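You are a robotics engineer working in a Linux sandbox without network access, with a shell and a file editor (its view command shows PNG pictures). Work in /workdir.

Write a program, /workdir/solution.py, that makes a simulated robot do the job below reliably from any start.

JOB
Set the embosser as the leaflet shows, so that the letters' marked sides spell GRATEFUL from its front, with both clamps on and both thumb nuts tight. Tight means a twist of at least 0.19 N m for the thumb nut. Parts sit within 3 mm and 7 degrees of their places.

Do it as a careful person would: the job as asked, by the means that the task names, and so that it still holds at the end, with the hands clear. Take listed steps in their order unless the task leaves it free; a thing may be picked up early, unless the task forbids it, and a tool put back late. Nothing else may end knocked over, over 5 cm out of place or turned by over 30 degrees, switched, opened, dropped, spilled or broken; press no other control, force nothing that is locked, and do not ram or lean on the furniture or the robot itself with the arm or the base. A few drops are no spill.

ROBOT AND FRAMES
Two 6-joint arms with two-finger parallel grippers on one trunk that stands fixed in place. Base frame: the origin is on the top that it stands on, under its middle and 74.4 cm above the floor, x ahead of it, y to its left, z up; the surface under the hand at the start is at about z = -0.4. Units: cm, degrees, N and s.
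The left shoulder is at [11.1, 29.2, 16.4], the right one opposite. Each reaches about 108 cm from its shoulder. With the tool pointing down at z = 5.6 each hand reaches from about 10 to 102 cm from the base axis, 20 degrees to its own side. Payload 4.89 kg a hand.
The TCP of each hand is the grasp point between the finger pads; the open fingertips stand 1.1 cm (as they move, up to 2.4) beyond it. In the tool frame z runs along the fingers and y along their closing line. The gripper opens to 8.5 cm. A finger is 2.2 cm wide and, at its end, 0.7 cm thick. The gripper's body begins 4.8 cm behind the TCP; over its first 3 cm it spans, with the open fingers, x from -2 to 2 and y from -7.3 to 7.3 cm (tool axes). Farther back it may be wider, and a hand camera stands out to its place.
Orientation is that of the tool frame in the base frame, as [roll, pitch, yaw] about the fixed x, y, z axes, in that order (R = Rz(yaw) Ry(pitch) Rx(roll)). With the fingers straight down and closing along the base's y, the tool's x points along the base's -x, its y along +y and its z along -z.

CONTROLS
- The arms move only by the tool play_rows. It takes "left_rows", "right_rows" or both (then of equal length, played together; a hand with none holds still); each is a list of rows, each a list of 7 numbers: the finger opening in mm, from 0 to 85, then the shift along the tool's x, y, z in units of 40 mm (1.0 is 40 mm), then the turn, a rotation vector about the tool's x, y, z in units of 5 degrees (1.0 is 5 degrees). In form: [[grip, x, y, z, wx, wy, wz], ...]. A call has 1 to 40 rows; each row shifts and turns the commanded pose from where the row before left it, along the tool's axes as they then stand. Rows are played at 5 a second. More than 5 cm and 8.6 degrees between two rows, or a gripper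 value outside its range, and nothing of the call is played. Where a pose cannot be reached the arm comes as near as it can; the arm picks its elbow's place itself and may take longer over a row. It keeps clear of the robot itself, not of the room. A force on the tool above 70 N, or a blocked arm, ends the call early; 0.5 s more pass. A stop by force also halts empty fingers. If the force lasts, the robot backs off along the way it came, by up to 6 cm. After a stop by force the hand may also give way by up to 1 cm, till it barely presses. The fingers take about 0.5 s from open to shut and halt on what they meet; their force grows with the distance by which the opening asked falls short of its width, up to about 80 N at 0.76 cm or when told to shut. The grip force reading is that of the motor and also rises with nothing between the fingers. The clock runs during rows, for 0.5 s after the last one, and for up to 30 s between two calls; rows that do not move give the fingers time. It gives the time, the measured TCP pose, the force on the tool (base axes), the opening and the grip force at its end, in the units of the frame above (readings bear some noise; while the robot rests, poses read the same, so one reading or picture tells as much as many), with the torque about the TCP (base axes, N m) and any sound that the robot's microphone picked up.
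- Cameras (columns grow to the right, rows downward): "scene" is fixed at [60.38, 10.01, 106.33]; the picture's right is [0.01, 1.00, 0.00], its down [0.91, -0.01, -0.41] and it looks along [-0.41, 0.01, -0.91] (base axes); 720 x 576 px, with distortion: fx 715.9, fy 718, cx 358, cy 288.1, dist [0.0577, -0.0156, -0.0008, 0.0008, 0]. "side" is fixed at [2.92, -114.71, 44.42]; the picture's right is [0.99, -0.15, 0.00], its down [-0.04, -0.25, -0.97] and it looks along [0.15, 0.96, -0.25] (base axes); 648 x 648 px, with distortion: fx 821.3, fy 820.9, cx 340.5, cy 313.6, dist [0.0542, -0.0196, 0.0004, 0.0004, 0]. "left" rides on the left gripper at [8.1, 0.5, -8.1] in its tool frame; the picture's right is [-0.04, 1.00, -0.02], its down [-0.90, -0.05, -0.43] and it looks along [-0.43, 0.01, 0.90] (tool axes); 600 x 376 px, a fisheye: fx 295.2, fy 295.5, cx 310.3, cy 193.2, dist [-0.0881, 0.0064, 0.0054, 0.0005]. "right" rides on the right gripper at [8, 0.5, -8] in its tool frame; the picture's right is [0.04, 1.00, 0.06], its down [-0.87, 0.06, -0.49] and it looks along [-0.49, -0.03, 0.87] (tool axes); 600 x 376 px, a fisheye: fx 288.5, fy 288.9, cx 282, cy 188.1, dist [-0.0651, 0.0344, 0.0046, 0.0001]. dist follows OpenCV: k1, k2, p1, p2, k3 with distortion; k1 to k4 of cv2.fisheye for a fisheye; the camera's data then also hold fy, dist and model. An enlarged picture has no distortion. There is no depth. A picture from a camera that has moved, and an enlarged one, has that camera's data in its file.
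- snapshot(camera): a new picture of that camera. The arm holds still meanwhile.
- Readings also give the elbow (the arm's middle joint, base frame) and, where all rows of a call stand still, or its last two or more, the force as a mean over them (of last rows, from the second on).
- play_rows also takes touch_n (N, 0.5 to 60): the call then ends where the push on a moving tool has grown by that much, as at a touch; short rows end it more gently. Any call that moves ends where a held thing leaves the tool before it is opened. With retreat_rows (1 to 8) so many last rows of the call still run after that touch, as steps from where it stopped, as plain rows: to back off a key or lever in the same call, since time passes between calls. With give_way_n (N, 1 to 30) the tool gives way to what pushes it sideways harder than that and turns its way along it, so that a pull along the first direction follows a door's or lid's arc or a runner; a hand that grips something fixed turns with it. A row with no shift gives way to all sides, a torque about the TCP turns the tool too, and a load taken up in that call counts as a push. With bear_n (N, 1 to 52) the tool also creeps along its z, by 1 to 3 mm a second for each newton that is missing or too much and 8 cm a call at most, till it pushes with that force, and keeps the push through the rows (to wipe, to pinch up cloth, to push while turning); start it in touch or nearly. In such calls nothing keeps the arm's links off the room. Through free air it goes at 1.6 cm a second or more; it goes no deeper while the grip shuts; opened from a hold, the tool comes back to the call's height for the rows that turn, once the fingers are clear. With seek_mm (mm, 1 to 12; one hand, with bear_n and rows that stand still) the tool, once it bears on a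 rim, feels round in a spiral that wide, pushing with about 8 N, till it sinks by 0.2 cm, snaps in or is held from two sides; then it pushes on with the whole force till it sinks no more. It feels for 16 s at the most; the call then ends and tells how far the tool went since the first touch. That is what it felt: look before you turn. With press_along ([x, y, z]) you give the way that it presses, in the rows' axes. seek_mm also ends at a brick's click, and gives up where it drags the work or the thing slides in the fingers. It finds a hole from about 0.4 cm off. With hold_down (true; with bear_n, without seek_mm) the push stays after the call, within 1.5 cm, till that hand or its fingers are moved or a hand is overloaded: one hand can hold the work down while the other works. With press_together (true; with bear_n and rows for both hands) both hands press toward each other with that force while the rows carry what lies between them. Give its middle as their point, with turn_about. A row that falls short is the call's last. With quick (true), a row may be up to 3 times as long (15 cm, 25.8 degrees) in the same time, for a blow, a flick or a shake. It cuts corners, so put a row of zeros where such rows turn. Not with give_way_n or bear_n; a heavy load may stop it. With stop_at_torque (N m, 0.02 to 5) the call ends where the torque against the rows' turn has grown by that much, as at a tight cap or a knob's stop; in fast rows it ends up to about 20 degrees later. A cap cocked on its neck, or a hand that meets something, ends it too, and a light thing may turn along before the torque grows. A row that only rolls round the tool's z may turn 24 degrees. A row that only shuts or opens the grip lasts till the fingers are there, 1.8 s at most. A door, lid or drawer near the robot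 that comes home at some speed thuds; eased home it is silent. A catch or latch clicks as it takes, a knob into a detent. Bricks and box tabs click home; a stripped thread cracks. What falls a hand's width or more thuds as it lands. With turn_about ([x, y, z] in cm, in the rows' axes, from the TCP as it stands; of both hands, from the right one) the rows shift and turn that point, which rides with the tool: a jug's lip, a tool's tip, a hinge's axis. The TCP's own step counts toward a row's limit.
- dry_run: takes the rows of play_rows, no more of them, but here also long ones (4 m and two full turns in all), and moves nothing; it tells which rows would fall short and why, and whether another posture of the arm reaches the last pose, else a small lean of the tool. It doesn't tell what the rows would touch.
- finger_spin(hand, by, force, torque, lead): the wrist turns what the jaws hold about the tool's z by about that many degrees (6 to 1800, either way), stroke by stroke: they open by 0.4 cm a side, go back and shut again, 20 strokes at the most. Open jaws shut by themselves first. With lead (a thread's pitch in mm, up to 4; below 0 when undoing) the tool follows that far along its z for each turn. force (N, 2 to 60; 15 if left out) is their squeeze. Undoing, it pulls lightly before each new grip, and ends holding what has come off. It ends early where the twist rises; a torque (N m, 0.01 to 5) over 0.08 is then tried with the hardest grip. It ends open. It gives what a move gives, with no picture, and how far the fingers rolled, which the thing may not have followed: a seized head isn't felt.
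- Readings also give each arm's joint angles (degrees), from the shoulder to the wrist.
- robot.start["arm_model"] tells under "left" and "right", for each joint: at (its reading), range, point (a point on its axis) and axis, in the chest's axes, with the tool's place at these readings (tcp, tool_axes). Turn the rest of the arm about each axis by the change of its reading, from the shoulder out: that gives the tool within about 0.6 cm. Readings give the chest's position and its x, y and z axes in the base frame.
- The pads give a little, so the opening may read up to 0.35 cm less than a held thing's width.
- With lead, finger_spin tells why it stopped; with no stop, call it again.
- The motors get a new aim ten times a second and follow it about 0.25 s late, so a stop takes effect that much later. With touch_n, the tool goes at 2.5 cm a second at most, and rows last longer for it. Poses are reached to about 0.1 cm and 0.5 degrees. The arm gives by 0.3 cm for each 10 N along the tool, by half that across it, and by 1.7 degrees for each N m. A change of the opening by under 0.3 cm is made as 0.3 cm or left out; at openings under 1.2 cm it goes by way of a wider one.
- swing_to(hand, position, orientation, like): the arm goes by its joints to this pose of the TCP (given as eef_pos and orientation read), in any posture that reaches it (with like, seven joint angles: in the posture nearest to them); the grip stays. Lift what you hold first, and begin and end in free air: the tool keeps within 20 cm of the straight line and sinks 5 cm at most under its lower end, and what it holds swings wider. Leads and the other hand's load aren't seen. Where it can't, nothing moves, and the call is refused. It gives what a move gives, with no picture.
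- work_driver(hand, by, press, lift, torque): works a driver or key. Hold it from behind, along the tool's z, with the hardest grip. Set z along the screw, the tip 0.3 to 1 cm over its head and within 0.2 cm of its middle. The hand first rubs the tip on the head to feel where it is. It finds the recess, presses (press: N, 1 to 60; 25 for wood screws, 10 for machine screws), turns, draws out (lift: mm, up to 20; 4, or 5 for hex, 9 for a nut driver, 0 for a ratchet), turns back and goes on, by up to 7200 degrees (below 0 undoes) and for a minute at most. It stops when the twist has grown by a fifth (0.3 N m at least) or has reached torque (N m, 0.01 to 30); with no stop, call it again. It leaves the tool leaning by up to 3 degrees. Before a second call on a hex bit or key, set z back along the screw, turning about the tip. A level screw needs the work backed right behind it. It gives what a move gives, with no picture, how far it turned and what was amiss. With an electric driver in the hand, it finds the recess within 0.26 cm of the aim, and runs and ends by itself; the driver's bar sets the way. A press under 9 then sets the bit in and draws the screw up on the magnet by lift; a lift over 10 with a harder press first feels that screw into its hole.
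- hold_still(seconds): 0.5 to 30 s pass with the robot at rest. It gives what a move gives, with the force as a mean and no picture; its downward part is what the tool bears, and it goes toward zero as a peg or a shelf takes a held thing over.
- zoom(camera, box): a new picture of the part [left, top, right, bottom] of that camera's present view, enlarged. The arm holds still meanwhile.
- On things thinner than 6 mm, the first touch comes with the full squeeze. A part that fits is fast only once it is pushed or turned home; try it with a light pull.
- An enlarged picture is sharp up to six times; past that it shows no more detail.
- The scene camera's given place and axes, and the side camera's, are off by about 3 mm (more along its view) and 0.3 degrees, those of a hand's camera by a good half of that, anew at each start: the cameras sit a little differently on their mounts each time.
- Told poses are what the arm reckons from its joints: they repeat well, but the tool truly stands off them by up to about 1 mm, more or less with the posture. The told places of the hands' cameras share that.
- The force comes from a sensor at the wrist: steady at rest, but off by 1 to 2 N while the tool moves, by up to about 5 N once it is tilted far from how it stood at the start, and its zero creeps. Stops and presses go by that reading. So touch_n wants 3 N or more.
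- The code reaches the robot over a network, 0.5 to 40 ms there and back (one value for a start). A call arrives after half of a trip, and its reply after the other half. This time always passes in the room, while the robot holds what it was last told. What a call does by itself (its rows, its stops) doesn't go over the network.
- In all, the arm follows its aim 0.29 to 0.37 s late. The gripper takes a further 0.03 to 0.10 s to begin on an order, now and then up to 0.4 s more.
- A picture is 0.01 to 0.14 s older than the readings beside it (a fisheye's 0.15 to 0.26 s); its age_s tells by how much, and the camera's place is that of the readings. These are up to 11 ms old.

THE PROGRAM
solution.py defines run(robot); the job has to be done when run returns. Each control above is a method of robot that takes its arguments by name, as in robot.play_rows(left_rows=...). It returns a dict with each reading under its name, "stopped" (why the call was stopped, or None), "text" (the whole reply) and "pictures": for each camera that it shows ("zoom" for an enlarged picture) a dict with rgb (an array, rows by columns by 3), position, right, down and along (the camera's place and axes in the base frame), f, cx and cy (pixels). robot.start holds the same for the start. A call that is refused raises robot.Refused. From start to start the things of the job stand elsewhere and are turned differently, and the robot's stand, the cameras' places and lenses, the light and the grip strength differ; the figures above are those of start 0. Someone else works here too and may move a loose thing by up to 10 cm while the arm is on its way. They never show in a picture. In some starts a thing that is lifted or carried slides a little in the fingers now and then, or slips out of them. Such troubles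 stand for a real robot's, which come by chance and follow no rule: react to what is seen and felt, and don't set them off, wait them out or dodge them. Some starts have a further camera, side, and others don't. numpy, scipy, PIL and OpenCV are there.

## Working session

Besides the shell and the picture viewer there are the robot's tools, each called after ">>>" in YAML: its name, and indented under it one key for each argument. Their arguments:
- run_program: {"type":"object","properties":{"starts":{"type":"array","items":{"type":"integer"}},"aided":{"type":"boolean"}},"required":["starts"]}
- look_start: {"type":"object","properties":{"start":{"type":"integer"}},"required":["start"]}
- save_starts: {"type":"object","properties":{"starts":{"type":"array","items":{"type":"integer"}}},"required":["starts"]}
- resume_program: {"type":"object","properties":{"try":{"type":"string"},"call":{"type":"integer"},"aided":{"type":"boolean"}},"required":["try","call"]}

Start 0 reads:
time: 0.0
left_eef_pos: [54.95, 47.11, 33.92]
left_orientation: [180.0, 0.0, -179.9]
left_ft_force: [0.3, 0.2, 0.3]
left_ft_torque: [-0.01, 0.04, 0.0]
left_gripper_width: 8.52
left_finger_force: 0.2
left_joint angles: [-21.8, -2.5, 0.0, 93.5, 91.1, 90.0, -21.7]
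left_elbow: [4.6, 40.7, 58.89]
right_eef_pos: [55.31, -9.19, 25.97]
right_orientation: [179.9, 0.0, 180.0]
right_ft_force: [-0.1, -0.1, -0.2]
right_ft_torque: [0.01, -0.01, 0.0]
right_gripper_width: 8.52
right_finger_force: 0.0
right_joint angles: [20.5, 12.6, 0.0, 88.7, 101.3, 89.9, 20.5]
right_elbow: [14.41, -38.09, 57.91]
chest position: [0.01, 0.02, 16.38]
chest axes: [[1.0, 0.0, 0.0], [0.0, 1.0, 0.0], [0.0, 0.0, 1.0]]
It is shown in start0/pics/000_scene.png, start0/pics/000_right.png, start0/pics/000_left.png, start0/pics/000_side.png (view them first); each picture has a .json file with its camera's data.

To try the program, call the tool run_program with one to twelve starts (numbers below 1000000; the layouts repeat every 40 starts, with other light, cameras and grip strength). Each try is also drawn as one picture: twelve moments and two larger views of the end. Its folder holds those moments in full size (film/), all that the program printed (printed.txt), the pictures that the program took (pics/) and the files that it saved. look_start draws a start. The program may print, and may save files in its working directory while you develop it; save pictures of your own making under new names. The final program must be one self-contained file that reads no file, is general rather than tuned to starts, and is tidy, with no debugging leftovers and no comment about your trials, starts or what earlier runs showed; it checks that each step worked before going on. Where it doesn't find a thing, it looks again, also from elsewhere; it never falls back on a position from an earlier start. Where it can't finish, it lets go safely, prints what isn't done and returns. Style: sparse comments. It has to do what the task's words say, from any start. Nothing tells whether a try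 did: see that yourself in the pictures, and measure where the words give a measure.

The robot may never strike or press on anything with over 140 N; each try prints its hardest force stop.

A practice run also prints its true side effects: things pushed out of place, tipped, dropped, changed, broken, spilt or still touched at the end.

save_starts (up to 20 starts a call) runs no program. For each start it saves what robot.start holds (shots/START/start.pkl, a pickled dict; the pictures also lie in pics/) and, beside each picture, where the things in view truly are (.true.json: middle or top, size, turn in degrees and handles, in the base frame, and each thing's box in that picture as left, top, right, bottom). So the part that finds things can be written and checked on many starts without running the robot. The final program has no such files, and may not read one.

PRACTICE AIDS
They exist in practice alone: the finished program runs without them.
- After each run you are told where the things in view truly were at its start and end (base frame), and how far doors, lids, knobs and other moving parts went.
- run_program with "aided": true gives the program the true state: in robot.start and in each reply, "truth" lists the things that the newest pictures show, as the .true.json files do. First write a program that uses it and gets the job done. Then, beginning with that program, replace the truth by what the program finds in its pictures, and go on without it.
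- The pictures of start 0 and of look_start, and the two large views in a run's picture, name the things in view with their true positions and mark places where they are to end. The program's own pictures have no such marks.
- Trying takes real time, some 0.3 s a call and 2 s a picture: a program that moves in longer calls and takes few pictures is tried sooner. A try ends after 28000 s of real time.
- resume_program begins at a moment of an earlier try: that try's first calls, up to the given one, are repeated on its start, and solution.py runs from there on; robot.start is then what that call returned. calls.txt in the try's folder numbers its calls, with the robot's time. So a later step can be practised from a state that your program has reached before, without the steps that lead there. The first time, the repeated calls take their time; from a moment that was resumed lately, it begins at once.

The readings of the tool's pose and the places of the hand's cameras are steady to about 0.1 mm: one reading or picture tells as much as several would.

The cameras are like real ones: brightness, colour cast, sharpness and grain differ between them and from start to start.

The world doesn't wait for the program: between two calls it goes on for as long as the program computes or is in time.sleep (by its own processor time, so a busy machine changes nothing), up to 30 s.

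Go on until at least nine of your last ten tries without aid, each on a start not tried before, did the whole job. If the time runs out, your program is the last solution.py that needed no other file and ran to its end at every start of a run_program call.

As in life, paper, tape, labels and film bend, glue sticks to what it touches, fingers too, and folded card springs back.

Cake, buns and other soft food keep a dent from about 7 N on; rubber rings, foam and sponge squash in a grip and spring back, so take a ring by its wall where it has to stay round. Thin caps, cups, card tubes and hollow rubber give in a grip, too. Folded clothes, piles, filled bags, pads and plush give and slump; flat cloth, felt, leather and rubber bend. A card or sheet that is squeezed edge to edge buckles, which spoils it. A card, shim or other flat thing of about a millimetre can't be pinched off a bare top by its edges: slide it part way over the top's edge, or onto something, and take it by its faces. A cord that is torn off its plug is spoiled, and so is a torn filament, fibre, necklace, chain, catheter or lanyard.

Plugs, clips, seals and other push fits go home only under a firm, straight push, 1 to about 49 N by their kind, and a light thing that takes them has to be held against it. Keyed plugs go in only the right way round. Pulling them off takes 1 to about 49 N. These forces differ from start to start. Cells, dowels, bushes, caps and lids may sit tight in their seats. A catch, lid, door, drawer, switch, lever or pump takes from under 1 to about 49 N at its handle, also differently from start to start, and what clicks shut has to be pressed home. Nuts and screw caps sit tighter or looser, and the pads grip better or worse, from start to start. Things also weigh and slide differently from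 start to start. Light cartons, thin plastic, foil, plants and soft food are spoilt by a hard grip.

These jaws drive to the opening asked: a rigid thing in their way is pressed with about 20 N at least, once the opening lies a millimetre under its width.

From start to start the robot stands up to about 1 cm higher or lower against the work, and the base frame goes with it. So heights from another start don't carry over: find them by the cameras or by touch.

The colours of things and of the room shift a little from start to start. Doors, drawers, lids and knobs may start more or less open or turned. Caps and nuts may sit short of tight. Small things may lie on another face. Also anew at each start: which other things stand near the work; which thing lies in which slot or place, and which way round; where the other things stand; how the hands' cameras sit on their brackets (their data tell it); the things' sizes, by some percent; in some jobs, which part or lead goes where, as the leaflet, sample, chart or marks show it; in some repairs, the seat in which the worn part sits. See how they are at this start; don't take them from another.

```bash
cd /workdir; ls -laR . | head -50; for f in start0/pics/*.json; do echo $f; cat $f; echo; done; nproc; free -g
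```

```text
.:
total 16
drwxr-xr-x  4 agent agent 4096 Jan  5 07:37 .
drwxr-xr-x 22 root  root  4096 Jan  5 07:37 ..
drwxr-xr-x  2 agent agent 4096 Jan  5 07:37 pics
drwxr-xr-x  3 agent agent 4096 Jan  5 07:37 start0

./pics:
total 8
drwxr-xr-x 2 agent agent 4096 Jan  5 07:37 .
drwxr-xr-x 4 agent agent 4096 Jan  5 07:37 ..

./start0:
total 12
drwxr-xr-x 3 agent agent 4096 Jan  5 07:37 .
drwxr-xr-x 4 agent agent 4096 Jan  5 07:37 ..
drwxr-xr-x 2 agent agent 4096 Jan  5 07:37 pics

./start0/pics:
total 1760
drwxr-xr-x 2 agent agent   4096 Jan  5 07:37 .
drwxr-xr-x 3 agent agent   4096 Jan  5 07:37 ..
-rw-r--r-- 1 agent agent    269 Jan  1  1970 000_left.json
-rw-r--r-- 1 agent agent 295789 Jan  1  1970 000_left.png
-rw-r--r-- 1 agent agent    272 Jan  1  1970 000_right.json
-rw-r--r-- 1 agent agent 275624 Jan  1  1970 000_right.png
-rw-r--r-- 1 agent agent    274 Jan  1  1970 000_scene.json
-rw-r--r-- 1 agent agent 593911 Jan  1  1970 000_scene.png
-rw-r--r-- 1 agent agent    271 Jan  1  1970 000_side.json
-rw-r--r-- 1 agent agent 602227 Jan  1  1970 000_side.png
start0/pics/000_left.json
{"position": [46.95, 47.44, 42.03], "right": [0.0378, 0.999, 0.0243], "down": [0.9033, -0.0446, 0.4267], "along": [0.4274, 0.0058, -0.904], "f": 295.2, "cx": 310.3, "cy": 193.2, "fy": 295.5, "dist": [-0.0881, 0.0064, 0.0054, 0.0005], "model": "fisheye", "age_s": 0.235}
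start0/pics/000_right.json
{"position": [47.18, -8.58, 34.08], "right": [-0.0351, 0.9977, -0.0564], "down": [0.8714, 0.0581, 0.4872], "along": [0.4894, -0.032, -0.8715], "f": 288.5, "cx": 282.0, "cy": 188.1, "fy": 288.9, "dist": [-0.0651, 0.0344, 0.0046, 0.0001], "model": "fisheye", "age_s": 0.204}
start0/pics/000_scene.json
{"position": [60.38, 10.01, 106.33], "right": [0.0137, 0.9999, 0.0], "down": [0.9133, -0.0125, -0.4071], "along": [-0.4071, 0.0056, -0.9134], "f": 715.9, "cx": 358.0, "cy": 288.1, "fy": 718.0, "dist": [0.0577, -0.0156, -0.0008, 0.0008, 0], "model": "radial", "age_s": 0.118}
start0/pics/000_side.json
{"position": [2.92, -114.71, 44.42], "right": [0.9879, -0.155, 0.0], "down": [-0.0392, -0.2498, -0.9675], "along": [0.15, 0.9558, -0.2528], "f": 821.3, "cx": 340.5, "cy": 313.6, "fy": 820.9, "dist": [0.0542, -0.0196, 0.0004, 0.0004, 0], "model": "radial", "age_s": 0.073}
2
               total        used        free      shared  buff/cache   available
Mem:               3           0           3           0           0           3
Swap:              0           0           0
```

View /workdir/start0/pics/000_scene.png

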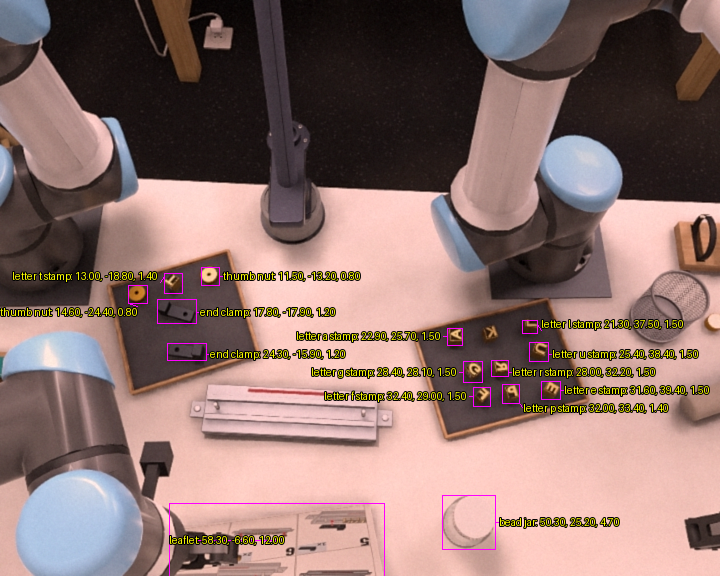

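View /workdir/start0/pics/000_right.png

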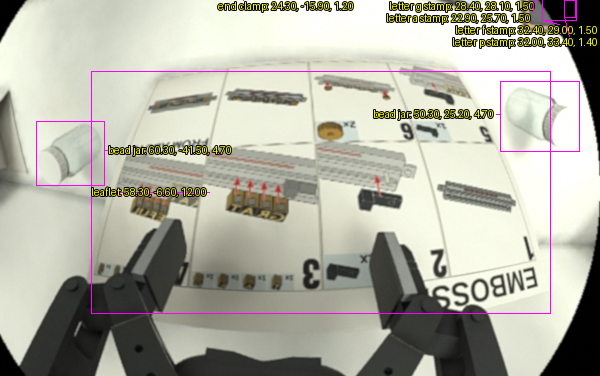

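View /workdir/start0/pics/000_left.png

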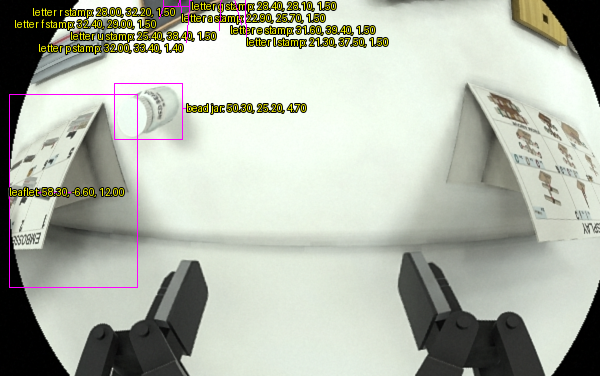

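View /workdir/start0/pics/000_side.png

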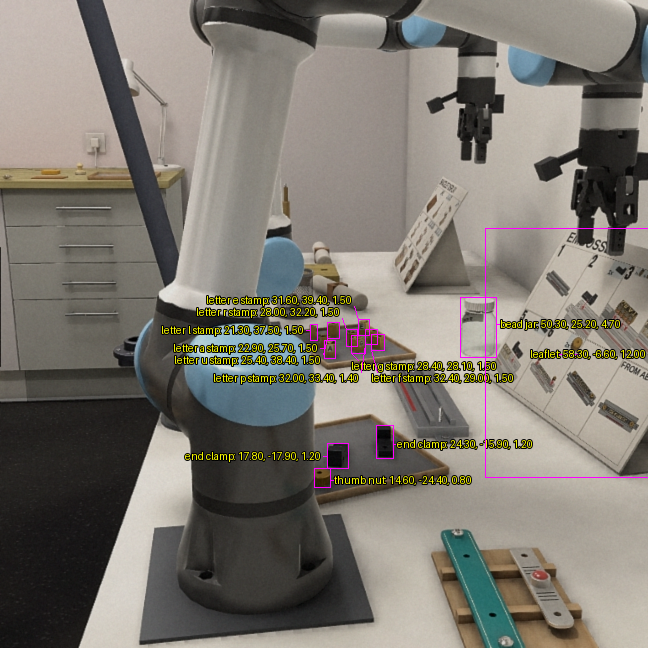

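>>> save_starts:
  starts: [0,1,2,3,4,5,6,7,8,9,10,11,12,13,14,15,16,17,18,19]

```text
shots/0: start.pkl, pics/000_scene.true.json, pics/000_right.true.json, pics/000_left.true.json, pics/000_side.true.json
shots/1: start.pkl, pics/000_scene.true.json, pics/000_right.true.json, pics/000_left.true.json, pics/000_side.true.json
shots/2: start.pkl, pics/000_scene.true.json, pics/000_right.true.json, pics/000_left.true.json, pics/000_side.true.json
shots/3: start.pkl, pics/000_scene.true.json, pics/000_right.true.json, pics/000_left.true.json, pics/000_side.true.json
shots/4: start.pkl, pics/000_scene.true.json, pics/000_right.true.json, pics/000_left.true.json, pics/000_side.true.json
shots/5: start.pkl, pics/000_scene.true.json, pics/000_right.true.json, pics/000_left.true.json, pics/000_side.true.json
shots/6: start.pkl, pics/000_scene.true.json, pics/000_right.true.json, pics/000_left.true.json, pics/000_side.true.json
shots/7: start.pkl, pics/000_scene.true.json, pics/000_right.true.json, pics/000_left.true.json, pics/000_side.true.json
shots/8: start.pkl, pics/000_scene.true.json, pics/000_right.true.json, pics/000_left.true.json, pics/000_side.true.json
shots/9: start.pkl, pics/000_scene.true.json, pics/000_right.true.json, pics/000_left.true.json, pics/000_side.true.json
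shots/10: start.pkl, pics/000_scene.true.json, pics/000_right.true.json, pics/000_left.true.json, pics/000_side.true.json
shots/11: start.pkl, pics/000_scene.true.json, pics/000_right.true.json, pics/000_left.true.json, pics/000_side.true.json
shots/12: start.pkl, pics/000_scene.true.json, pics/000_right.true.json, pics/000_left.true.json, pics/000_side.true.json
shots/13: start.pkl, pics/000_scene.true.json, pics/000_right.true.json, pics/000_left.true.json, pics/000_side.true.json
shots/14: start.pkl, pics/000_scene.true.json, pics/000_right.true.json, pics/000_left.true.json, pics/000_side.true.json
shots/15: start.pkl, pics/000_scene.true.json, pics/000_right.true.json, pics/000_left.true.json, pics/000_side.true.json
shots/16: start.pkl, pics/000_scene.true.json, pics/000_right.true.json, pics/000_left.true.json, pics/000_side.true.json
shots/17: start.pkl, pics/000_scene.true.json, pics/000_right.true.json, pics/000_left.true.json, pics/000_side.true.json
shots/18: start.pkl, pics/000_scene.true.json, pics/000_right.true.json, pics/000_left.true.json, pics/000_side.true.json
shots/19: start.pkl, pics/000_scene.true.json, pics/000_right.true.json, pics/000_left.true.json, pics/000_side.true.json
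```

```bash
cd /workdir; ls -R shots/0; cat shots/0/pics/*scene.true.json; python3 -c "
import pickle
d=pickle.load(open('shots/0/start.pkl','rb'))
for k,v in d.items():
    if k=='pictures':
        for c,p in v.items(): print(c,{a:(b if a!='rgb' else b.shape) for a,b in p.items()})
    else: print(k,v)
"; python3 -V; pip list 2>/dev/null
```

```text
shots/0:
pics
start.pkl

shots/0/pics:
000_left.json
000_left.png
000_left.true.json
000_right.json
000_right.png
000_right.true.json
000_scene.json
000_scene.png
000_scene.true.json
000_side.json
000_side.png
000_side.true.json
{"time_s": 0.0, "things": [{"name": "letter g stamp", "centre": [28.4, 28.1, 1.5], "size": [1.9, 1.9, 2.7], "yaw": 37.0, "tilt": 0, "foot_top_z": [0.1, 2.8], "box": [463, 361, 482, 382]}, {"name": "letter r stamp", "centre": [28.0, 32.2, 1.5], "size": [1.7, 1.9, 2.7], "yaw": -174.0, "tilt": 0, "foot_top_z": [0.1, 2.8], "box": [491, 360, 508, 376]}, {"name": "letter a stamp", "centre": [22.9, 25.7, 1.5], "size": [2.0, 1.9, 2.7], "yaw": -2.0, "tilt": 0, "foot_top_z": [0.1, 2.8], "box": [447, 328, 462, 345]}, {"name": "letter t stamp", "centre": [13.0, -18.8, 1.4], "size": [1.6, 1.9, 2.7], "yaw": 55.0, "tilt": 0, "foot_top_z": [0.1, 2.8], "box": [164, 273, 182, 293]}, {"name": "letter e stamp", "centre": [31.6, 39.4, 1.5], "size": [1.5, 1.9, 2.7], "yaw": -31.0, "tilt": 0, "foot_top_z": [0.1, 2.8], "box": [541, 381, 560, 399]}, {"name": "letter f stamp", "centre": [32.4, 29.0, 1.5], "size": [1.4, 1.9, 2.7], "yaw": -134.0, "tilt": 0, "foot_top_z": [0.1, 2.8], "box": [473, 387, 490, 406]}, {"name": "letter u stamp", "centre": [25.4, 38.4, 1.5], "size": [1.8, 1.9, 2.7], "yaw": 156.0, "tilt": 0, "foot_top_z": [0.1, 2.8], "box": [529, 342, 548, 361]}, {"name": "letter l stamp", "centre": [21.3, 37.5, 1.5],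 "size": [1.3, 1.9, 2.7], "yaw": 178.0, "tilt": 0, "foot_top_z": [0.1, 2.8], "box": [522, 320, 537, 333]}, {"name": "end clamp", "centre": [17.8, -17.9, 1.2], "size": [5.4, 1.9, 2.3], "yaw": -108.0, "tilt": 0, "foot_top_z": [0.1, 2.4], "box": [157, 299, 196, 323]}, {"name": "end clamp", "centre": [24.3, -15.9, 1.2], "size": [5.4, 1.9, 2.3], "yaw": 82.0, "tilt": 0, "foot_top_z": [0.1, 2.4], "box": [167, 343, 206, 360]}, {"name": "thumb nut", "centre": [11.5, -13.2, 0.8], "size": [2.7, 2.7, 1.3], "yaw": -34.0, "tilt": 0, "foot_top_z": [0.1, 1.4], "box": [201, 267, 219, 285]}, {"name": "thumb nut", "centre": [14.6, -24.4, 0.8], "size": [2.7, 2.7, 1.3], "yaw": -62.0, "tilt": 0, "foot_top_z": [0.1, 1.4], "box": [128, 285, 147, 303]}, {"name": "leaflet", "centre": [58.3, -6.6, 12.0], "size": [39.2, 18.0, 24.8], "yaw": -84.0, "tilt": 0, "foot_top_z": [-0.4, 24.4], "box": [169, 503, 384, 582]}, {"name": "bead jar", "centre": [50.3, 25.2, 4.7], "size": [6.2, 6.2, 10.2], "yaw": -154.0, "tilt": 0, "foot_top_z": [-0.4, 9.8], "box": [442, 495, 495, 549]}, {"name": "bead jar", "centre": [60.3, -41.5, 4.7], "size": [6.2, 6.2, 10.2], "yaw": 72.0, "tilt": 0, "foot_top_z": [-0.4, 9.8]}, {"name": "letter p stamp", "centre": [32.0, 33.4, 1.4], "size": [1.6, 1.9, 2.5], "yaw": -76.0, "tilt": 0, "foot_top_z": [0.1, 2.6], "box": [502, 384, 519, 403]}]}stopped None
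text time: 0.0
left_eef_pos: [54.95, 47.11, 33.92]
left_orientation: [180.0, 0.0, -179.9]
left_ft_force: [0.3, 0.2, 0.3]
left_ft_torque: [-0.01, 0.04, 0.0]
left_gripper_width: 8.52
left_finger_force: 0.2
left_joint angles: [-21.8, -2.5, 0.0, 93.5, 91.1, 90.0, -21.7]
left_elbow: [4.6, 40.7, 58.89]
right_eef_pos: [55.31, -9.19, 25.97]
right_orientation: [179.9, 0.0, 180.0]
right_ft_force: [-0.1, -0.1, -0.2]
right_ft_torque: [0.01, -0.01, 0.0]
right_gripper_width: 8.52
right_finger_force: 0.0
right_joint angles: [20.5, 12.6, 0.0, 88.7, 101.3, 89.9, 20.5]
right_elbow: [14.41, -38.09, 57.91]
chest position: [0.01, 0.02, 16.38]
chest axes: [[1.0, 0.0, 0.0], [0.0, 1.0, 0.0], [0.0, 0.0, 1.0]]
time 0.0
left_eef_pos [54.95, 47.11, 33.92]
left_orientation [180.0, 0.0, -179.9]
left_ft_force [0.3, 0.2, 0.3]
left_ft_torque [-0.01, 0.04, 0.0]
left_gripper_width 8.52
left_finger_force 0.2
left_joint angles [-21.8, -2.5, 0.0, 93.5, 91.1, 90.0, -21.7]
left_elbow [4.6, 40.7, 58.89]
right_eef_pos [55.31, -9.19, 25.97]
right_orientation [179.9, 0.0, 180.0]
right_ft_force [-0.1, -0.1, -0.2]
right_ft_torque [0.01, -0.01, 0.0]
right_gripper_width 8.52
right_finger_force 0.0
right_joint angles [20.5, 12.6, 0.0, 88.7, 101.3, 89.9, 20.5]
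right_elbow [14.41, -38.09, 57.91]
chest position [0.01, 0.02, 16.38]
chest axes [[1.0, 0.0, 0.0], [0.0, 1.0, 0.0], [0.0, 0.0, 1.0]]
scene {'position': array([ 60.38,  10.01, 106.33]), 'right': array([0.0137, 0.9999, 0.    ]), 'down': array([ 0.9133, -0.0125, -0.4071]), 'along': array([-0.4071,  0.0056, -0.9134]), 'f': 715.9, 'cx': 358.0, 'cy': 288.1, 'fy': 718.0, 'dist': array([ 0.0577, -0.0156, -0.0008,  0.0008,  0.    ]), 'model': 'radial', 'age_s': 0.118, 'rgb': (576, 720, 3)}
right {'position': array([47.18, -8.58, 34.08]), 'right': array([-0.0351,  0.9977, -0.0564]), 'down': array([0.8714, 0.0581, 0.4872]), 'along': array([ 0.4894, -0.032 , -0.8715]), 'f': 288.5, 'cx': 282.0, 'cy': 188.1, 'fy': 288.9, 'dist': array([-0.0651,  0.0344,  0.0046,  0.0001]), 'model': 'fisheye', 'age_s': 0.204, 'rgb': (376, 600, 3)}
left {'position': array([46.95, 47.44, 42.03]), 'right': array([0.0378, 0.999 , 0.0243]), 'down': array([ 0.9033, -0.0446,  0.4267]), 'along': array([ 0.4274,  0.0058, -0.904 ]), 'f': 295.2, 'cx': 310.3, 'cy': 193.2, 'fy': 295.5, 'dist': array([-0.0881,  0.0064,  0.0054,  0.0005]), 'model': 'fisheye', 'age_s': 0.235, 'rgb': (376, 600, 3)}
side {'position': array([   2.92, -114.71,   44.42]), 'right': array([ 0.9879, -0.155 ,  0.    ]), 'down': array([-0.0392, -0.2498, -0.9675]), 'along': array([ 0.15  ,  0.9558, -0.2528]), 'f': 821.3, 'cx': 340.5, 'cy': 313.6, 'fy': 820.9, 'dist': array([ 0.0542, -0.0196,  0.0004,  0.0004,  0.    ]), 'model': 'radial', 'age_s': 0.073, 'rgb': (648, 648, 3)}
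arm_model {'left': {'at': [-21.77, -2.48, 0.01, 93.54, 91.05, 89.98, -21.7], 'range': [[-170.0, 170.0], [-95.0, 112.0], [0.0, 0.0], [2.0, 164.0], [-66.0, 273.0], [-170.0, 170.0], [-175.0, 175.0]], 'point': [[6.0, 42.0, 0.0], [11.12, 29.18, 0.0], [11.12, 29.18, 0.0], [4.55, 40.67, 42.46], [40.95, 55.2, 41.74], [45.66, 43.41, 41.74], [54.95, 47.12, 31.74]], 'axis': [[0.0, 0.0, -1.0], [-0.3709, 0.9287, 0.0], [0.0, 0.0, 0.0], [-0.3709, 0.9287, 0.0], [0.3709, -0.9287, 0.0], [0.9287, 0.3709, -0.0001], [-0.0001, 0.0004, 1.0]], 'slides': [False, False, False, False, False, False, False], 'tcp': [54.95, 47.11, 17.53], 'tool_axes': [[-1.0, -0.0012, -0.0001], [-0.0012, 1.0, -0.0004], [0.0001, -0.0004, -1.0]]}, 'right': {'at': [20.52, 12.59, 0.0, 88.72, 101.33, 89.93, 20.51], 'range': [[-170.0, 170.0], [-95.0, 112.0], [0.0, 0.0], [2.0, 164.0], [-66.0, 273.0], [-170.0, 170.0], [-175.0, 175.0]], 'point': [[6.0, -42.0, 0.0], [1.16, -29.08, 0.0], [1.16, -29.08, 0.0], [14.43, -38.1, 41.48], [50.43, -24.63, 33.8], [45.98, -12.73, 33.8], [55.34, -9.21, 23.8]], 'axis': [[0.0, 0.0, 1.0], [-0.3505, 0.9366, 0.0], [0.0, 0.0, 0.0], [-0.3505, 0.9366, 0.0], [0.3505, -0.9366, 0.0], [-0.9366, -0.3505, -0.0003], [-0.0002, 0.0013, -1.0]], 'slides': [False, False, False, False, False, False, False], 'tcp': [55.34, -9.19, 9.59], 'tool_axes': [[-1.0, -0.0002, 0.0002], [-0.0002, 1.0, 0.0013], [-0.0002, 0.0013, -1.0]]}}
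Python 3.13.15
```

>>> save_starts:
  starts: [20,21,22,23,24,25,26,27,28,29,30,31,32,33,34,35,36,37,38,39]

```text
shots/20: start.pkl, pics/000_scene.true.json, pics/000_right.true.json, pics/000_left.true.json, pics/000_side.true.json
shots/21: start.pkl, pics/000_scene.true.json, pics/000_right.true.json, pics/000_left.true.json, pics/000_side.true.json
shots/22: start.pkl, pics/000_scene.true.json, pics/000_right.true.json, pics/000_left.true.json, pics/000_side.true.json
shots/23: start.pkl, pics/000_scene.true.json, pics/000_right.true.json, pics/000_left.true.json, pics/000_side.true.json
shots/24: start.pkl, pics/000_scene.true.json, pics/000_right.true.json, pics/000_left.true.json, pics/000_side.true.json
shots/25: start.pkl, pics/000_scene.true.json, pics/000_right.true.json, pics/000_left.true.json, pics/000_side.true.json
shots/26: start.pkl, pics/000_scene.true.json, pics/000_right.true.json, pics/000_left.true.json, pics/000_side.true.json
shots/27: start.pkl, pics/000_scene.true.json, pics/000_right.true.json, pics/000_left.true.json, pics/000_side.true.json
shots/28: start.pkl, pics/000_scene.true.json, pics/000_right.true.json, pics/000_left.true.json, pics/000_side.true.json
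shots/29: start.pkl, pics/000_scene.true.json, pics/000_right.true.json, pics/000_left.true.json, pics/000_side.true.json
shots/30: start.pkl, pics/000_scene.true.json, pics/000_right.true.json, pics/000_left.true.json, pics/000_side.true.json
shots/31: start.pkl, pics/000_scene.true.json, pics/000_right.true.json, pics/000_left.true.json, pics/000_side.true.json
shots/32: start.pkl, pics/000_scene.true.json, pics/000_right.true.json, pics/000_left.true.json, pics/000_side.true.json
shots/33: start.pkl, pics/000_scene.true.json, pics/000_right.true.json, pics/000_left.true.json, pics/000_side.true.json
shots/34: start.pkl, pics/000_scene.true.json, pics/000_right.true.json, pics/000_left.true.json, pics/000_side.true.json
shots/35: start.pkl, pics/000_scene.true.json, pics/000_right.true.json, pics/000_left.true.json, pics/000_side.true.json
shots/36: start.pkl, pics/000_scene.true.json, pics/000_right.true.json, pics/000_left.true.json, pics/000_side.true.json
shots/37: start.pkl, pics/000_scene.true.json, pics/000_right.true.json, pics/000_left.true.json, pics/000_side.true.json
shots/38: start.pkl, pics/000_scene.true.json, pics/000_right.true.json, pics/000_left.true.json, pics/000_side.true.json
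shots/39: start.pkl, pics/000_scene.true.json, pics/000_right.true.json, pics/000_left.true.json, pics/000_side.true.json
```

View /workdir/view/sc0.png

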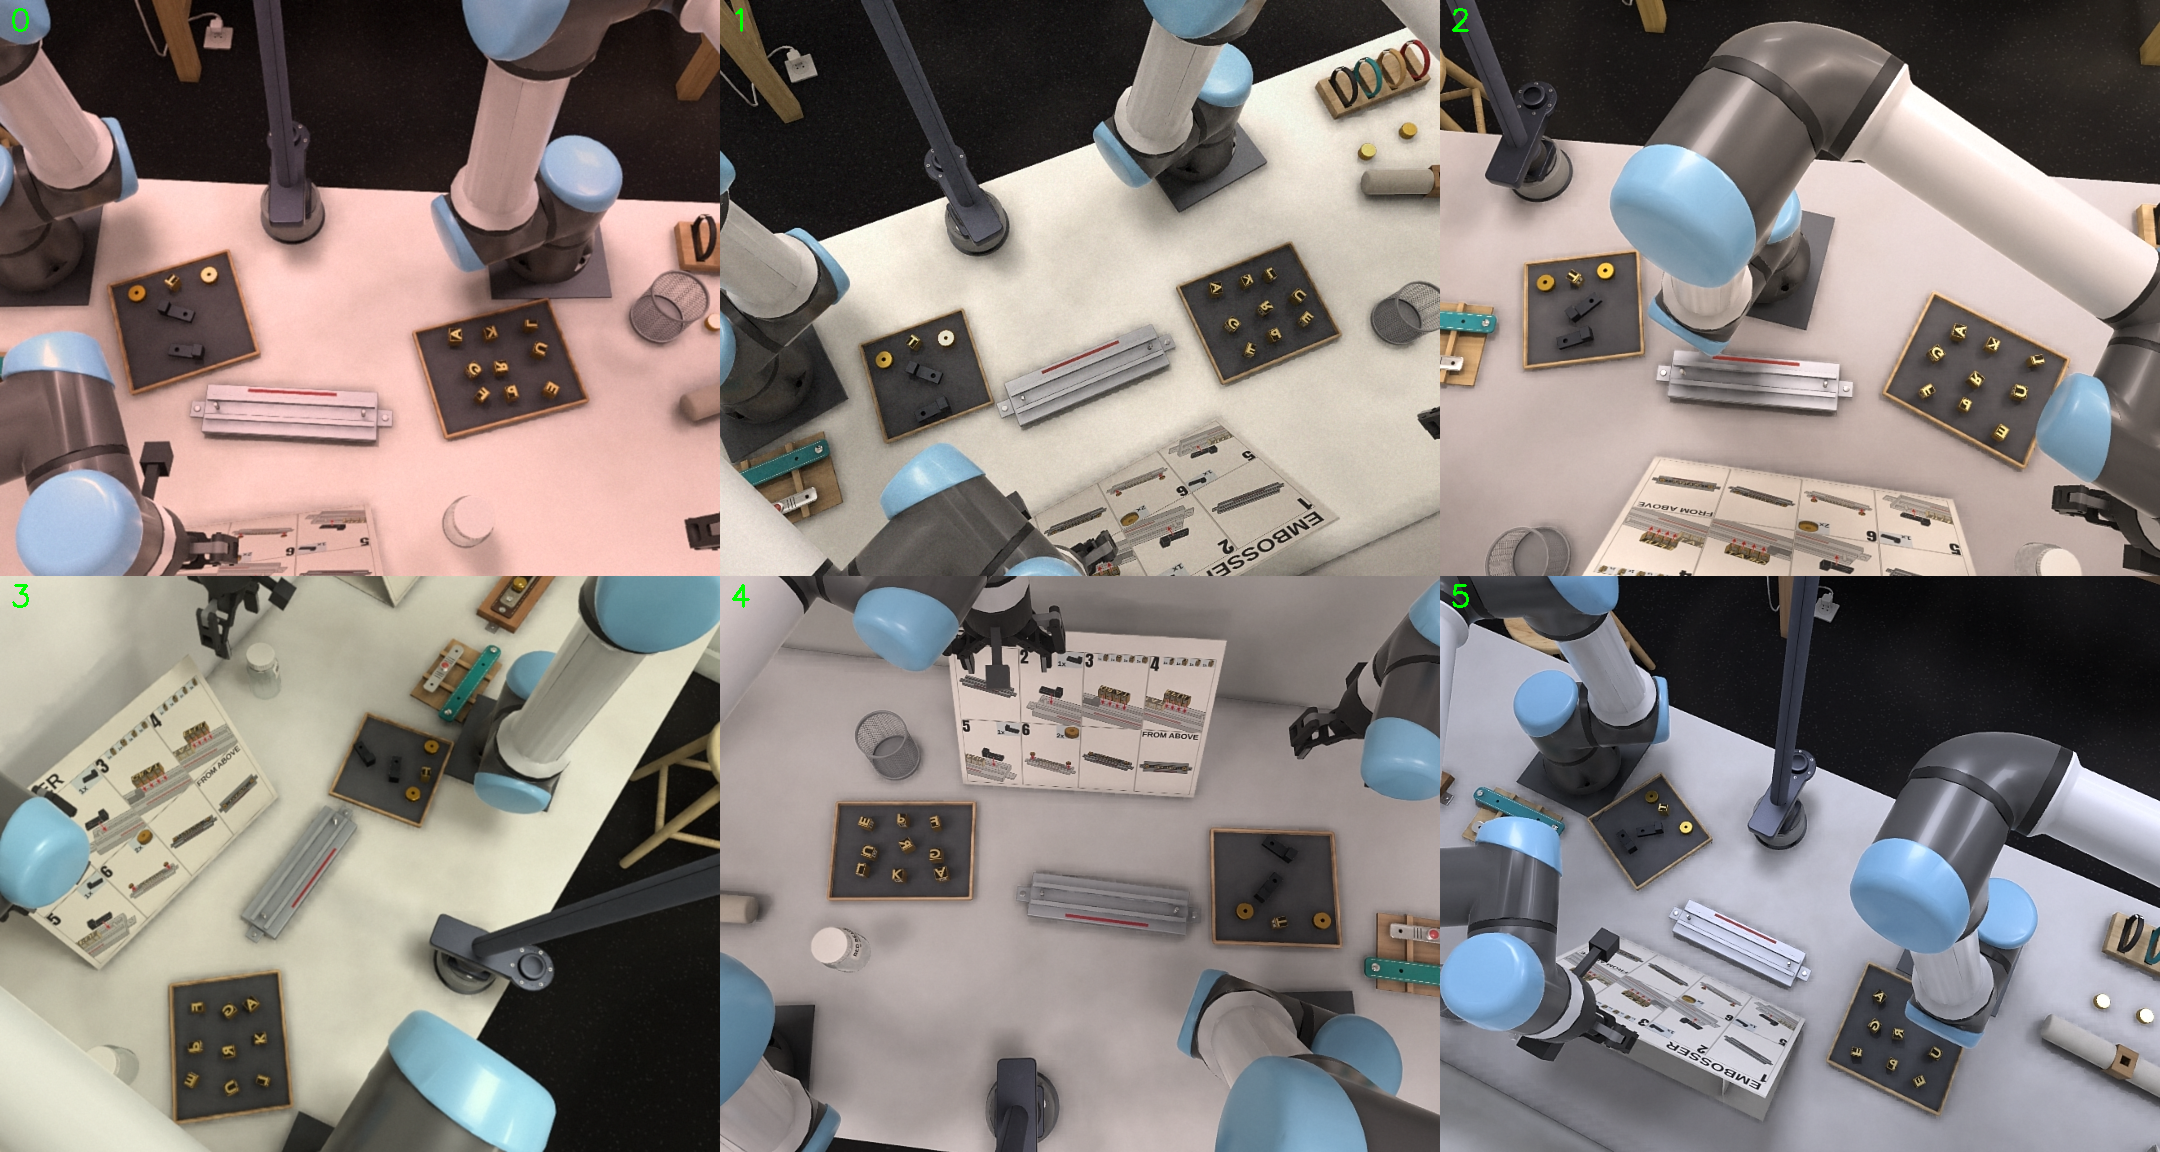

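View /workdir/view/sc6.png

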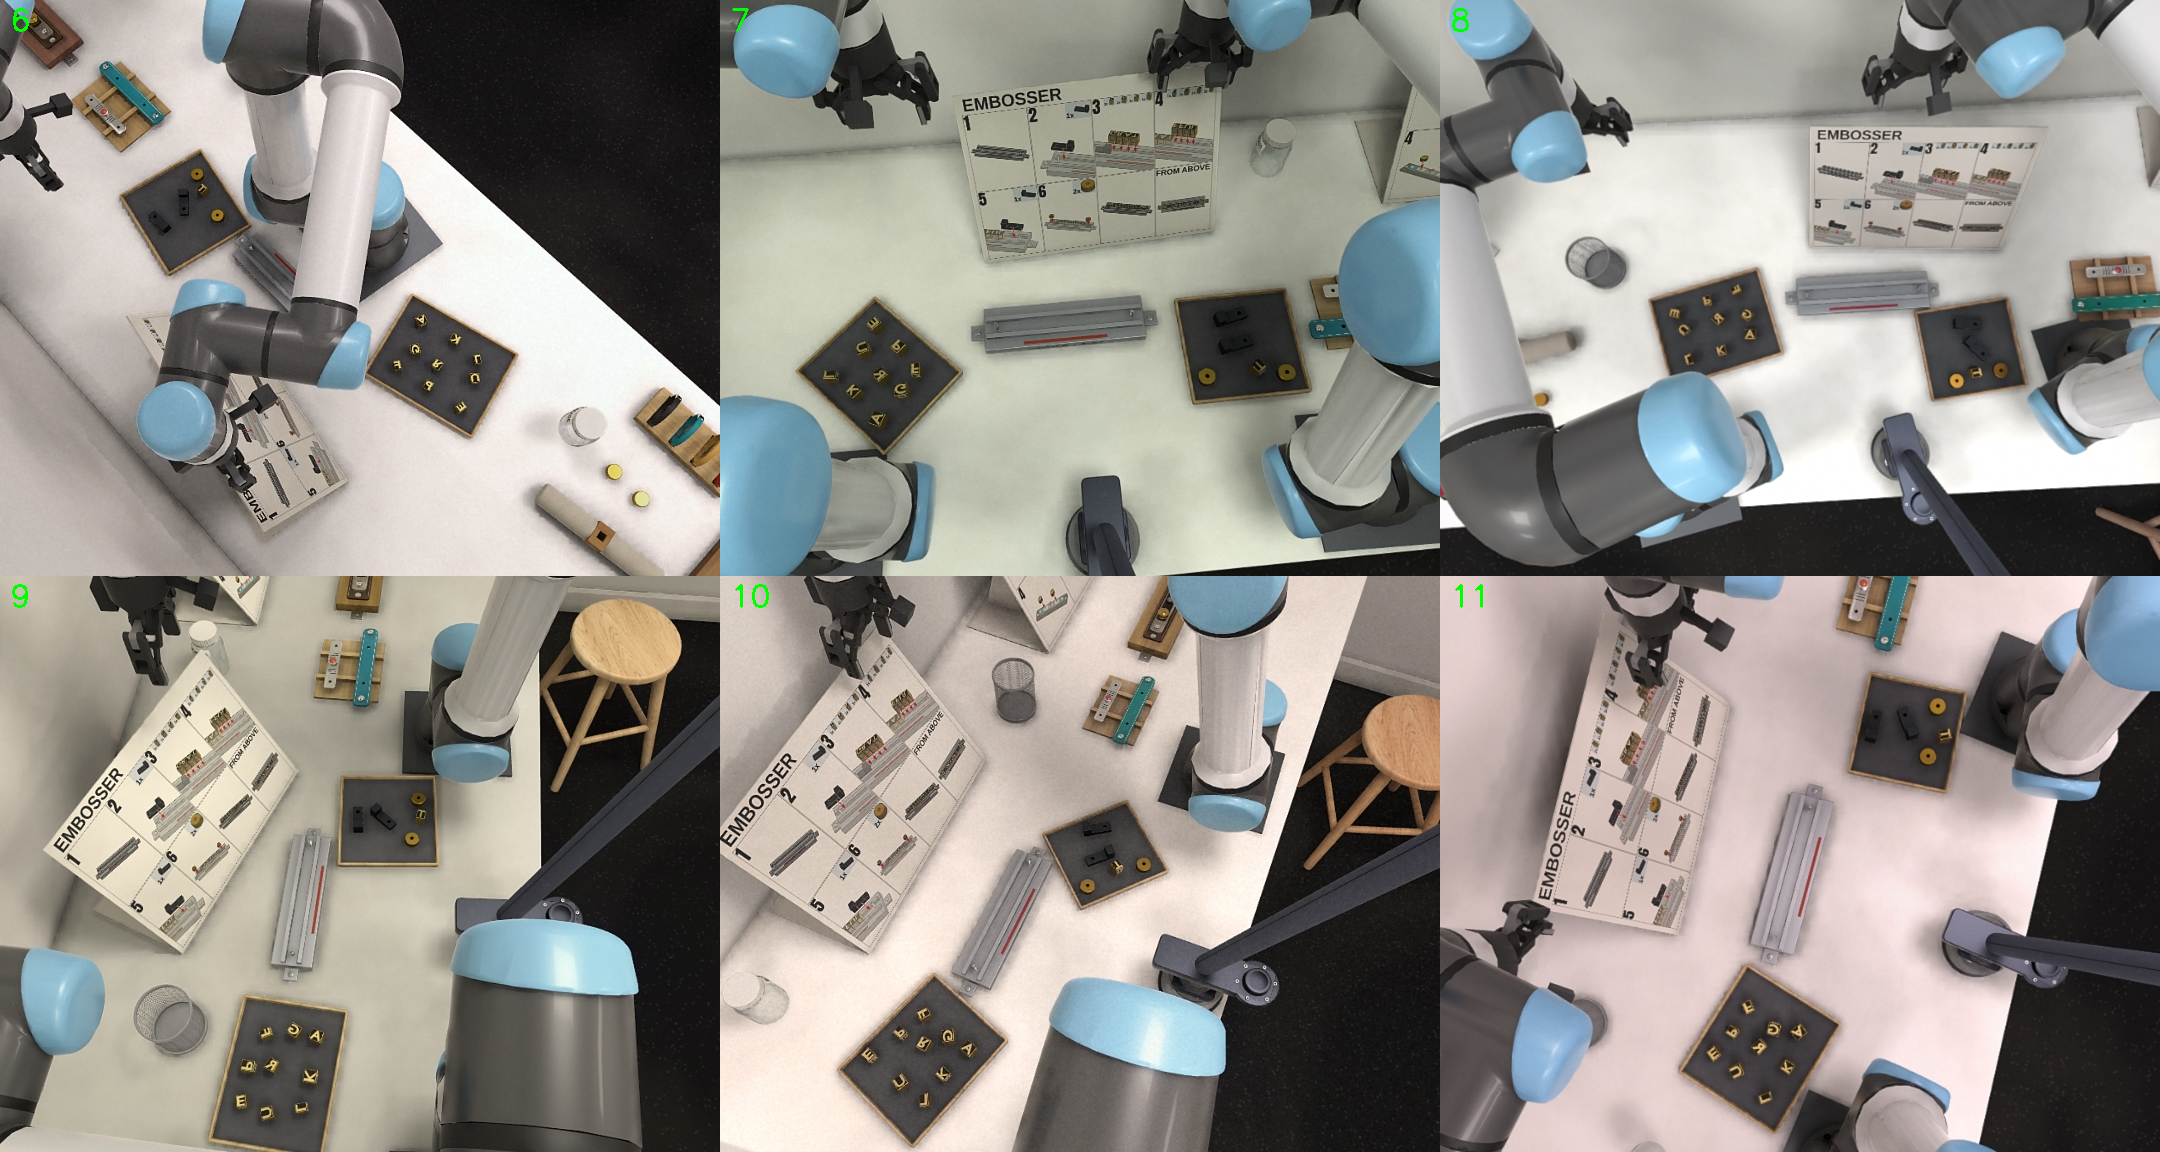

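```bash
cd /workdir; cat > dev/stats.py <<'E'
import json,glob,pickle,numpy as np,collections
names=collections.Counter()
for s in range(40):
    th={}
    for f in glob.glob(f'shots/{s}/pics/*.true.json'):
        for t in json.load(open(f))['things']:
            th[(t['name'],tuple(t.get('centre',t.get('top',[]))))]=t
    d=pickle.load(open(f'shots/{s}/start.pkl','rb'))
    L=[t for t in th.values() if 'letter' in t['name']]
    for t in th.values(): names[t['name']]+=1
    main=np.array([t['centre'] for t in L if t['name']!='letter t stamp'])
    oth=np.array([t['centre'] for t in th.values() if t['name'] in('letter t stamp','end clamp','thumb nut')])
    lf=[t for t in th.values() if t['name']=='leaflet']
    am=d['arm_model']
    print(s,''.join(sorted(t['name'][7] for t in L)),'L',main.min(0) if len(main) else '',main.max(0)[:2] if len(main) else '','R',oth.min(0)[:2] if len(oth) else '',oth.max(0)[:2] if len(oth) else '','tilt',max(t['tilt'] for t in th.values() if 'tilt' in t),'leaf',[(t['centre'][:2],t['yaw']) for t in lf],am['left']['point'][0][:2],am['right']['point'][0][:2],d['chest position'][2])
print(names)
E
python3 dev/stats.py
```

```text
0 aefglprtu L [21.3 25.7  1.4] [32.4 39.4] R [ 11.5 -24.4] [ 24.3 -13.2] tilt 0 leaf [([58.3, -6.6], -84.0)] [6.0, 42.0] [6.0, -42.0] 16.38
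1 aefglprtu L [31.6 27.9  1. ] [43.7 40.3] R [ 13.5 -24.5] [ 24.8 -14.2] tilt 0 leaf [([58.1, -5.2], -94.0)] [6.0, 42.0] [6.0, -42.0] 16.41
2 aefglprtu L [10.8 71.8  1.3] [24.5 87.2] R [14.7  8.7] [26.5 17.4] tilt 0 leaf [] [6.0, 42.0] [6.0, -42.0] 16.39
3 aefglprtu L [22.8 21.   1.1] [37.2 34.9] R [ 18.8 -36. ] [ 31.1 -25.3] tilt 0 leaf [([58.4, 2.3], -108.0)] [6.0, 42.0] [6.0, -42.0] 16.39
4 aefglprtu L [36.  12.8  1.1] [45.4 25.6] R [ 26.7 -48. ] [ 39.2 -35.9] tilt 0 leaf [([59.5, -10.4], -95.0)] [6.0, 42.0] [6.0, -42.0] 16.38
5 aefglrtu L [20.2 31.7  1.1] [32.7 44.2] R [  6.8 -25.2] [ 17.1 -15.7] tilt 0 leaf [([41.8, 2.4], -87.0), ([39.7, 96.6], -114.0)] [6.0, 42.0] [6.0, -42.0] 16.4
6 aefglrtu L [ 4.8 61.5  1.3] [17.1 78.2] R [25.7 12.3] [36.8 21.8] tilt 0 leaf [([44.5, 57.1], -91.0)] [6.0, 42.0] [6.0, -42.0] 16.41
7 aefglprtu L [20.1 27.6  1.3] [36.1 41.2] R [ 22.8 -32.1] [ 33.3 -19.2] tilt 0 leaf [([58.1, -3.5], -86.0)] [6.0, 42.0] [6.0, -42.0] 16.4
8 aefglprtu L [27.6 22.   1.4] [38.8 35.8] R [  9.9 -23.5] [ 20.4 -14.6] tilt 0 leaf [([47.4, -15.0], -105.0)] [6.0, 42.0] [6.0, -42.0] 16.41
9 aefglprtu L [27.5 16.3  1.1] [37.5 28.2] R [ 12.4 -26.2] [ 23.5 -17.9] tilt 0 leaf [([51.0, -17.3], -113.0)] [6.0, 42.0] [6.0, -42.0] 16.41
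10 aefglprtu L [29.6 20.7  1.4] [43.5 32.2] R [ 14.2 -22. ] [ 24.6 -10.1] tilt 0 leaf [([61.4, -7.8], -92.0)] [6.0, 42.0] [6.0, -42.0] 16.41
11 aefglprtu L [21.2 24.   1. ] [32.2 35.8] R [ 18.1 -34.5] [ 29.7 -25.8] tilt 0 leaf [([58.5, 0.2], -78.0)] [6.0, 42.0] [6.0, -42.0] 16.41
12 aefglprtu L [ 6.  73.7  0.9] [18.7 86.6] R [19.9 18.2] [31.4 28.4] tilt 0 leaf [] [6.0, 42.0] [6.0, -42.0] 16.39
13 aefglprtu L [34.3 17.9  1.1] [45.4 29.2] R [ 33.4 -36.4] [ 44.4 -24.4] tilt 0 leaf [([61.5, -1.9], -88.0)] [6.0, 42.0] [6.0, -42.0] 16.41
14 aefglprtu L [29.5 16.6  1.5] [41.9 29.9] R [ 26.2 -32.5] [ 38.1 -21.9] tilt 0 leaf [([60.2, -4.2], -97.0)] [6.0, 42.0] [6.0, -42.0] 16.4
15 aefglrtu L [14.6 19.3  1. ] [27.1 30. ] R [ 13.2 -28.2] [ 24.5 -17.3] tilt 0 leaf [([53.6, 5.2], -85.0)] [6.0, 42.0] [6.0, -42.0] 16.41
16 aefglrtu L [15.7 17.4  1.5] [27.2 30.4] R [ 20.  -35.6] [ 31.2 -26. ] tilt 0 leaf [([52.9, -15.6], -88.0)] [6.0, 42.0] [6.0, -42.0] 16.41
17 aefglrtu L [25.3 27.1  1.6] [36.8 41.1] R [ 31.2 -27.9] [ 42.7 -18.4] tilt 0 leaf [([56.5, 8.8], -90.0)] [6.0, 42.0] [6.0, -42.0] 16.39
18 aefglrtu L [ 0.3 75.8  1.1] [12.4 91. ] R [15.8 21.5] [27.1 32.5] tilt 0 leaf [([48.8, 68.4], -82.0), ([64.1, -18.6], -82.0)] [6.0, 42.0] [6.0, -42.0] 16.4
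19 aefglprtu L [20.1 21.   1.4] [34.  34.9] R [ 27.8 -35.1] [ 38.  -25.9] tilt 0 leaf [([58.0, -0.4], -91.0)] [6.0, 42.0] [6.0, -42.0] 16.41
20 aefglprtu L [26.8 13.1  1.7] [41.  28.5] R [ 24.6 -39.5] [ 33.3 -31.5] tilt 0 leaf [([57.1, -7.2], -90.0)] [6.0, 42.0] [6.0, -42.0] 16.39
21 aefglprtu L [22.1 25.3  1.1] [33.8 36.9] R [ 21.4 -28.7] [ 33.2 -17.4] tilt 0 leaf [([57.5, -8.1], -104.0)] [6.0, 42.0] [6.0, -42.0] 16.39
22 aefglrtu L [10.6 11.5  1.8] [24.5 26. ] R [ 24.8 -40.5] [ 36.1 -30.2] tilt 0 leaf [([57.2, -15.8], -84.0)] [6.0, 42.0] [6.0, -42.0] 16.42
23 aefglrtu L [11.7 18.5  1.5] [27.  31.8] R [ 32.7 -32.5] [ 43.5 -22.2] tilt 0 leaf [([57.7, -0.4], -80.0)] [6.0, 42.0] [6.0, -42.0] 16.39
24 aefglprtu L [28.5 22.7  1.4] [38.6 35.4] R [ 15.3 -30.8] [ 25.4 -21.4] tilt 0 leaf [([60.2, 8.3], -93.0)] [6.0, 42.0] [6.0, -42.0] 16.42
25 aefglrtu L [17.6 21.6  0.9] [32.5 37.4] R [ 20. -38.] [ 33.4 -29.9] tilt 0 leaf [([55.4, 1.1], -91.0)] [6.0, 42.0] [6.0, -42.0] 16.4
26 aefgklprtu L [24.5 25.   1.3] [36.5 39.7] R [ 20.5 -30. ] [ 31.6 -19.2] tilt 0 leaf [([58.8, -2.8], -75.0)] [6.0, 42.0] [6.0, -42.0] 16.41
27 aefglrtu L [-0.2 14.9  1.8] [14.4 29.8] R [ 12.5 -20.4] [ 24.3 -11.2] tilt 0 leaf [([46.2, 25.0], -62.0)] [6.0, 42.0] [6.0, -42.0] 16.42
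28 aefglprtu L [31.4 27.3  1.4] [42.3 38.4] R [ 13.6 -23.7] [ 25.3 -14.9] tilt 0 leaf [([61.1, 4.8], -86.0)] [6.0, 42.0] [6.0, -42.0] 16.39
29 aefglprtu L [28.1 26.   1.1] [41.5 40.7] R [ 18.  -27.9] [ 28.5 -17.8] tilt 0 leaf [([55.1, -0.3], -97.0)] [6.0, 42.0] [6.0, -42.0] 16.41
30 aefglprtu L [11.2  5.3  1.7] [22.4 17.7] R [ 27.8 -39.9] [ 41.  -29.1] tilt 0 leaf [([55.0, -5.2], -86.0)] [6.0, 42.0] [6.0, -42.0] 16.4
31 aefglprtu L [18.  21.8  1.1] [31.9 36.8] R [ 28.3 -38.5] [ 37.6 -27.4] tilt 0 leaf [([57.0, 2.6], -93.0)] [6.0, 42.0] [6.0, -42.0] 16.4
32 aefglrtu L [11.8 16.6  1.5] [22.1 30.1] R [ 32.7 -34.3] [ 43.9 -24.1] tilt 0 leaf [([49.7, 13.7], -95.0)] [6.0, 42.0] [6.0, -42.0] 16.41
33 aefglprtu L [23.8 24.9  1.6] [34.1 38.9] R [ 19.2 -30.6] [ 30.8 -22.8] tilt 0 leaf [([57.7, 12.8], -87.0)] [6.0, 42.0] [6.0, -42.0] 16.4
34 aefglrtu L [21.5 65.2  1.1] [31.4 78.7] R [18.2 16. ] [28.3 25.8] tilt 0 leaf [] [6.0, 42.0] [6.0, -42.0] 16.39
35 aefglprtu L [17.4 22.8  1.5] [30.3 35.2] R [ 14.2 -36.1] [ 25.7 -25.6] tilt 0 leaf [([52.5, 5.0], -99.0)] [6.0, 42.0] [6.0, -42.0] 16.4
36 aefglrtu L [18.  18.   1.5] [32.1 34. ] R [ 28.3 -32.9] [ 38.4 -23.7] tilt 0 leaf [([56.8, 4.9], -84.0)] [6.0, 42.0] [6.0, -42.0] 16.41
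37 aefglprtu L [14.2 16.6  1.2] [25.3 29.5] R [ 28.  -27.7] [ 40.1 -17.8] tilt 0 leaf [([46.9, 17.0], -96.0)] [6.0, 42.0] [6.0, -42.0] 16.41
38 aefglrtu L [27.7 64.4  1.7] [38.6 75.5] R [11.4 18.5] [23.1 28.8] tilt 0 leaf [] [6.0, 42.0] [6.0, -42.0] 16.41
39 aefglrtu L [30.  25.4  1.5] [39.7 37.2] R [ 11.1 -21.7] [ 23.7 -11.8] tilt 0 leaf [([53.3, -5.2], -98.0)] [6.0, 42.0] [6.0, -42.0] 16.41
Counter({'end clamp': 80, 'thumb nut': 80, 'letter g stamp': 40, 'letter r stamp': 40, 'letter a stamp': 40, 'letter t stamp': 40, 'letter e stamp': 40, 'letter f stamp': 40, 'letter u stamp': 40, 'letter l stamp': 40, 'leaflet': 38, 'bead jar': 30, 'letter p stamp': 25, 'clamp tray': 14, 'pen pot': 12, 'new plate': 12, 'type tray': 10, 'parts rest': 5, 'cap nut': 2, 'new band': 2, 'leather bracelet': 2, 'display bar': 1, 'letter k stamp': 1})
```

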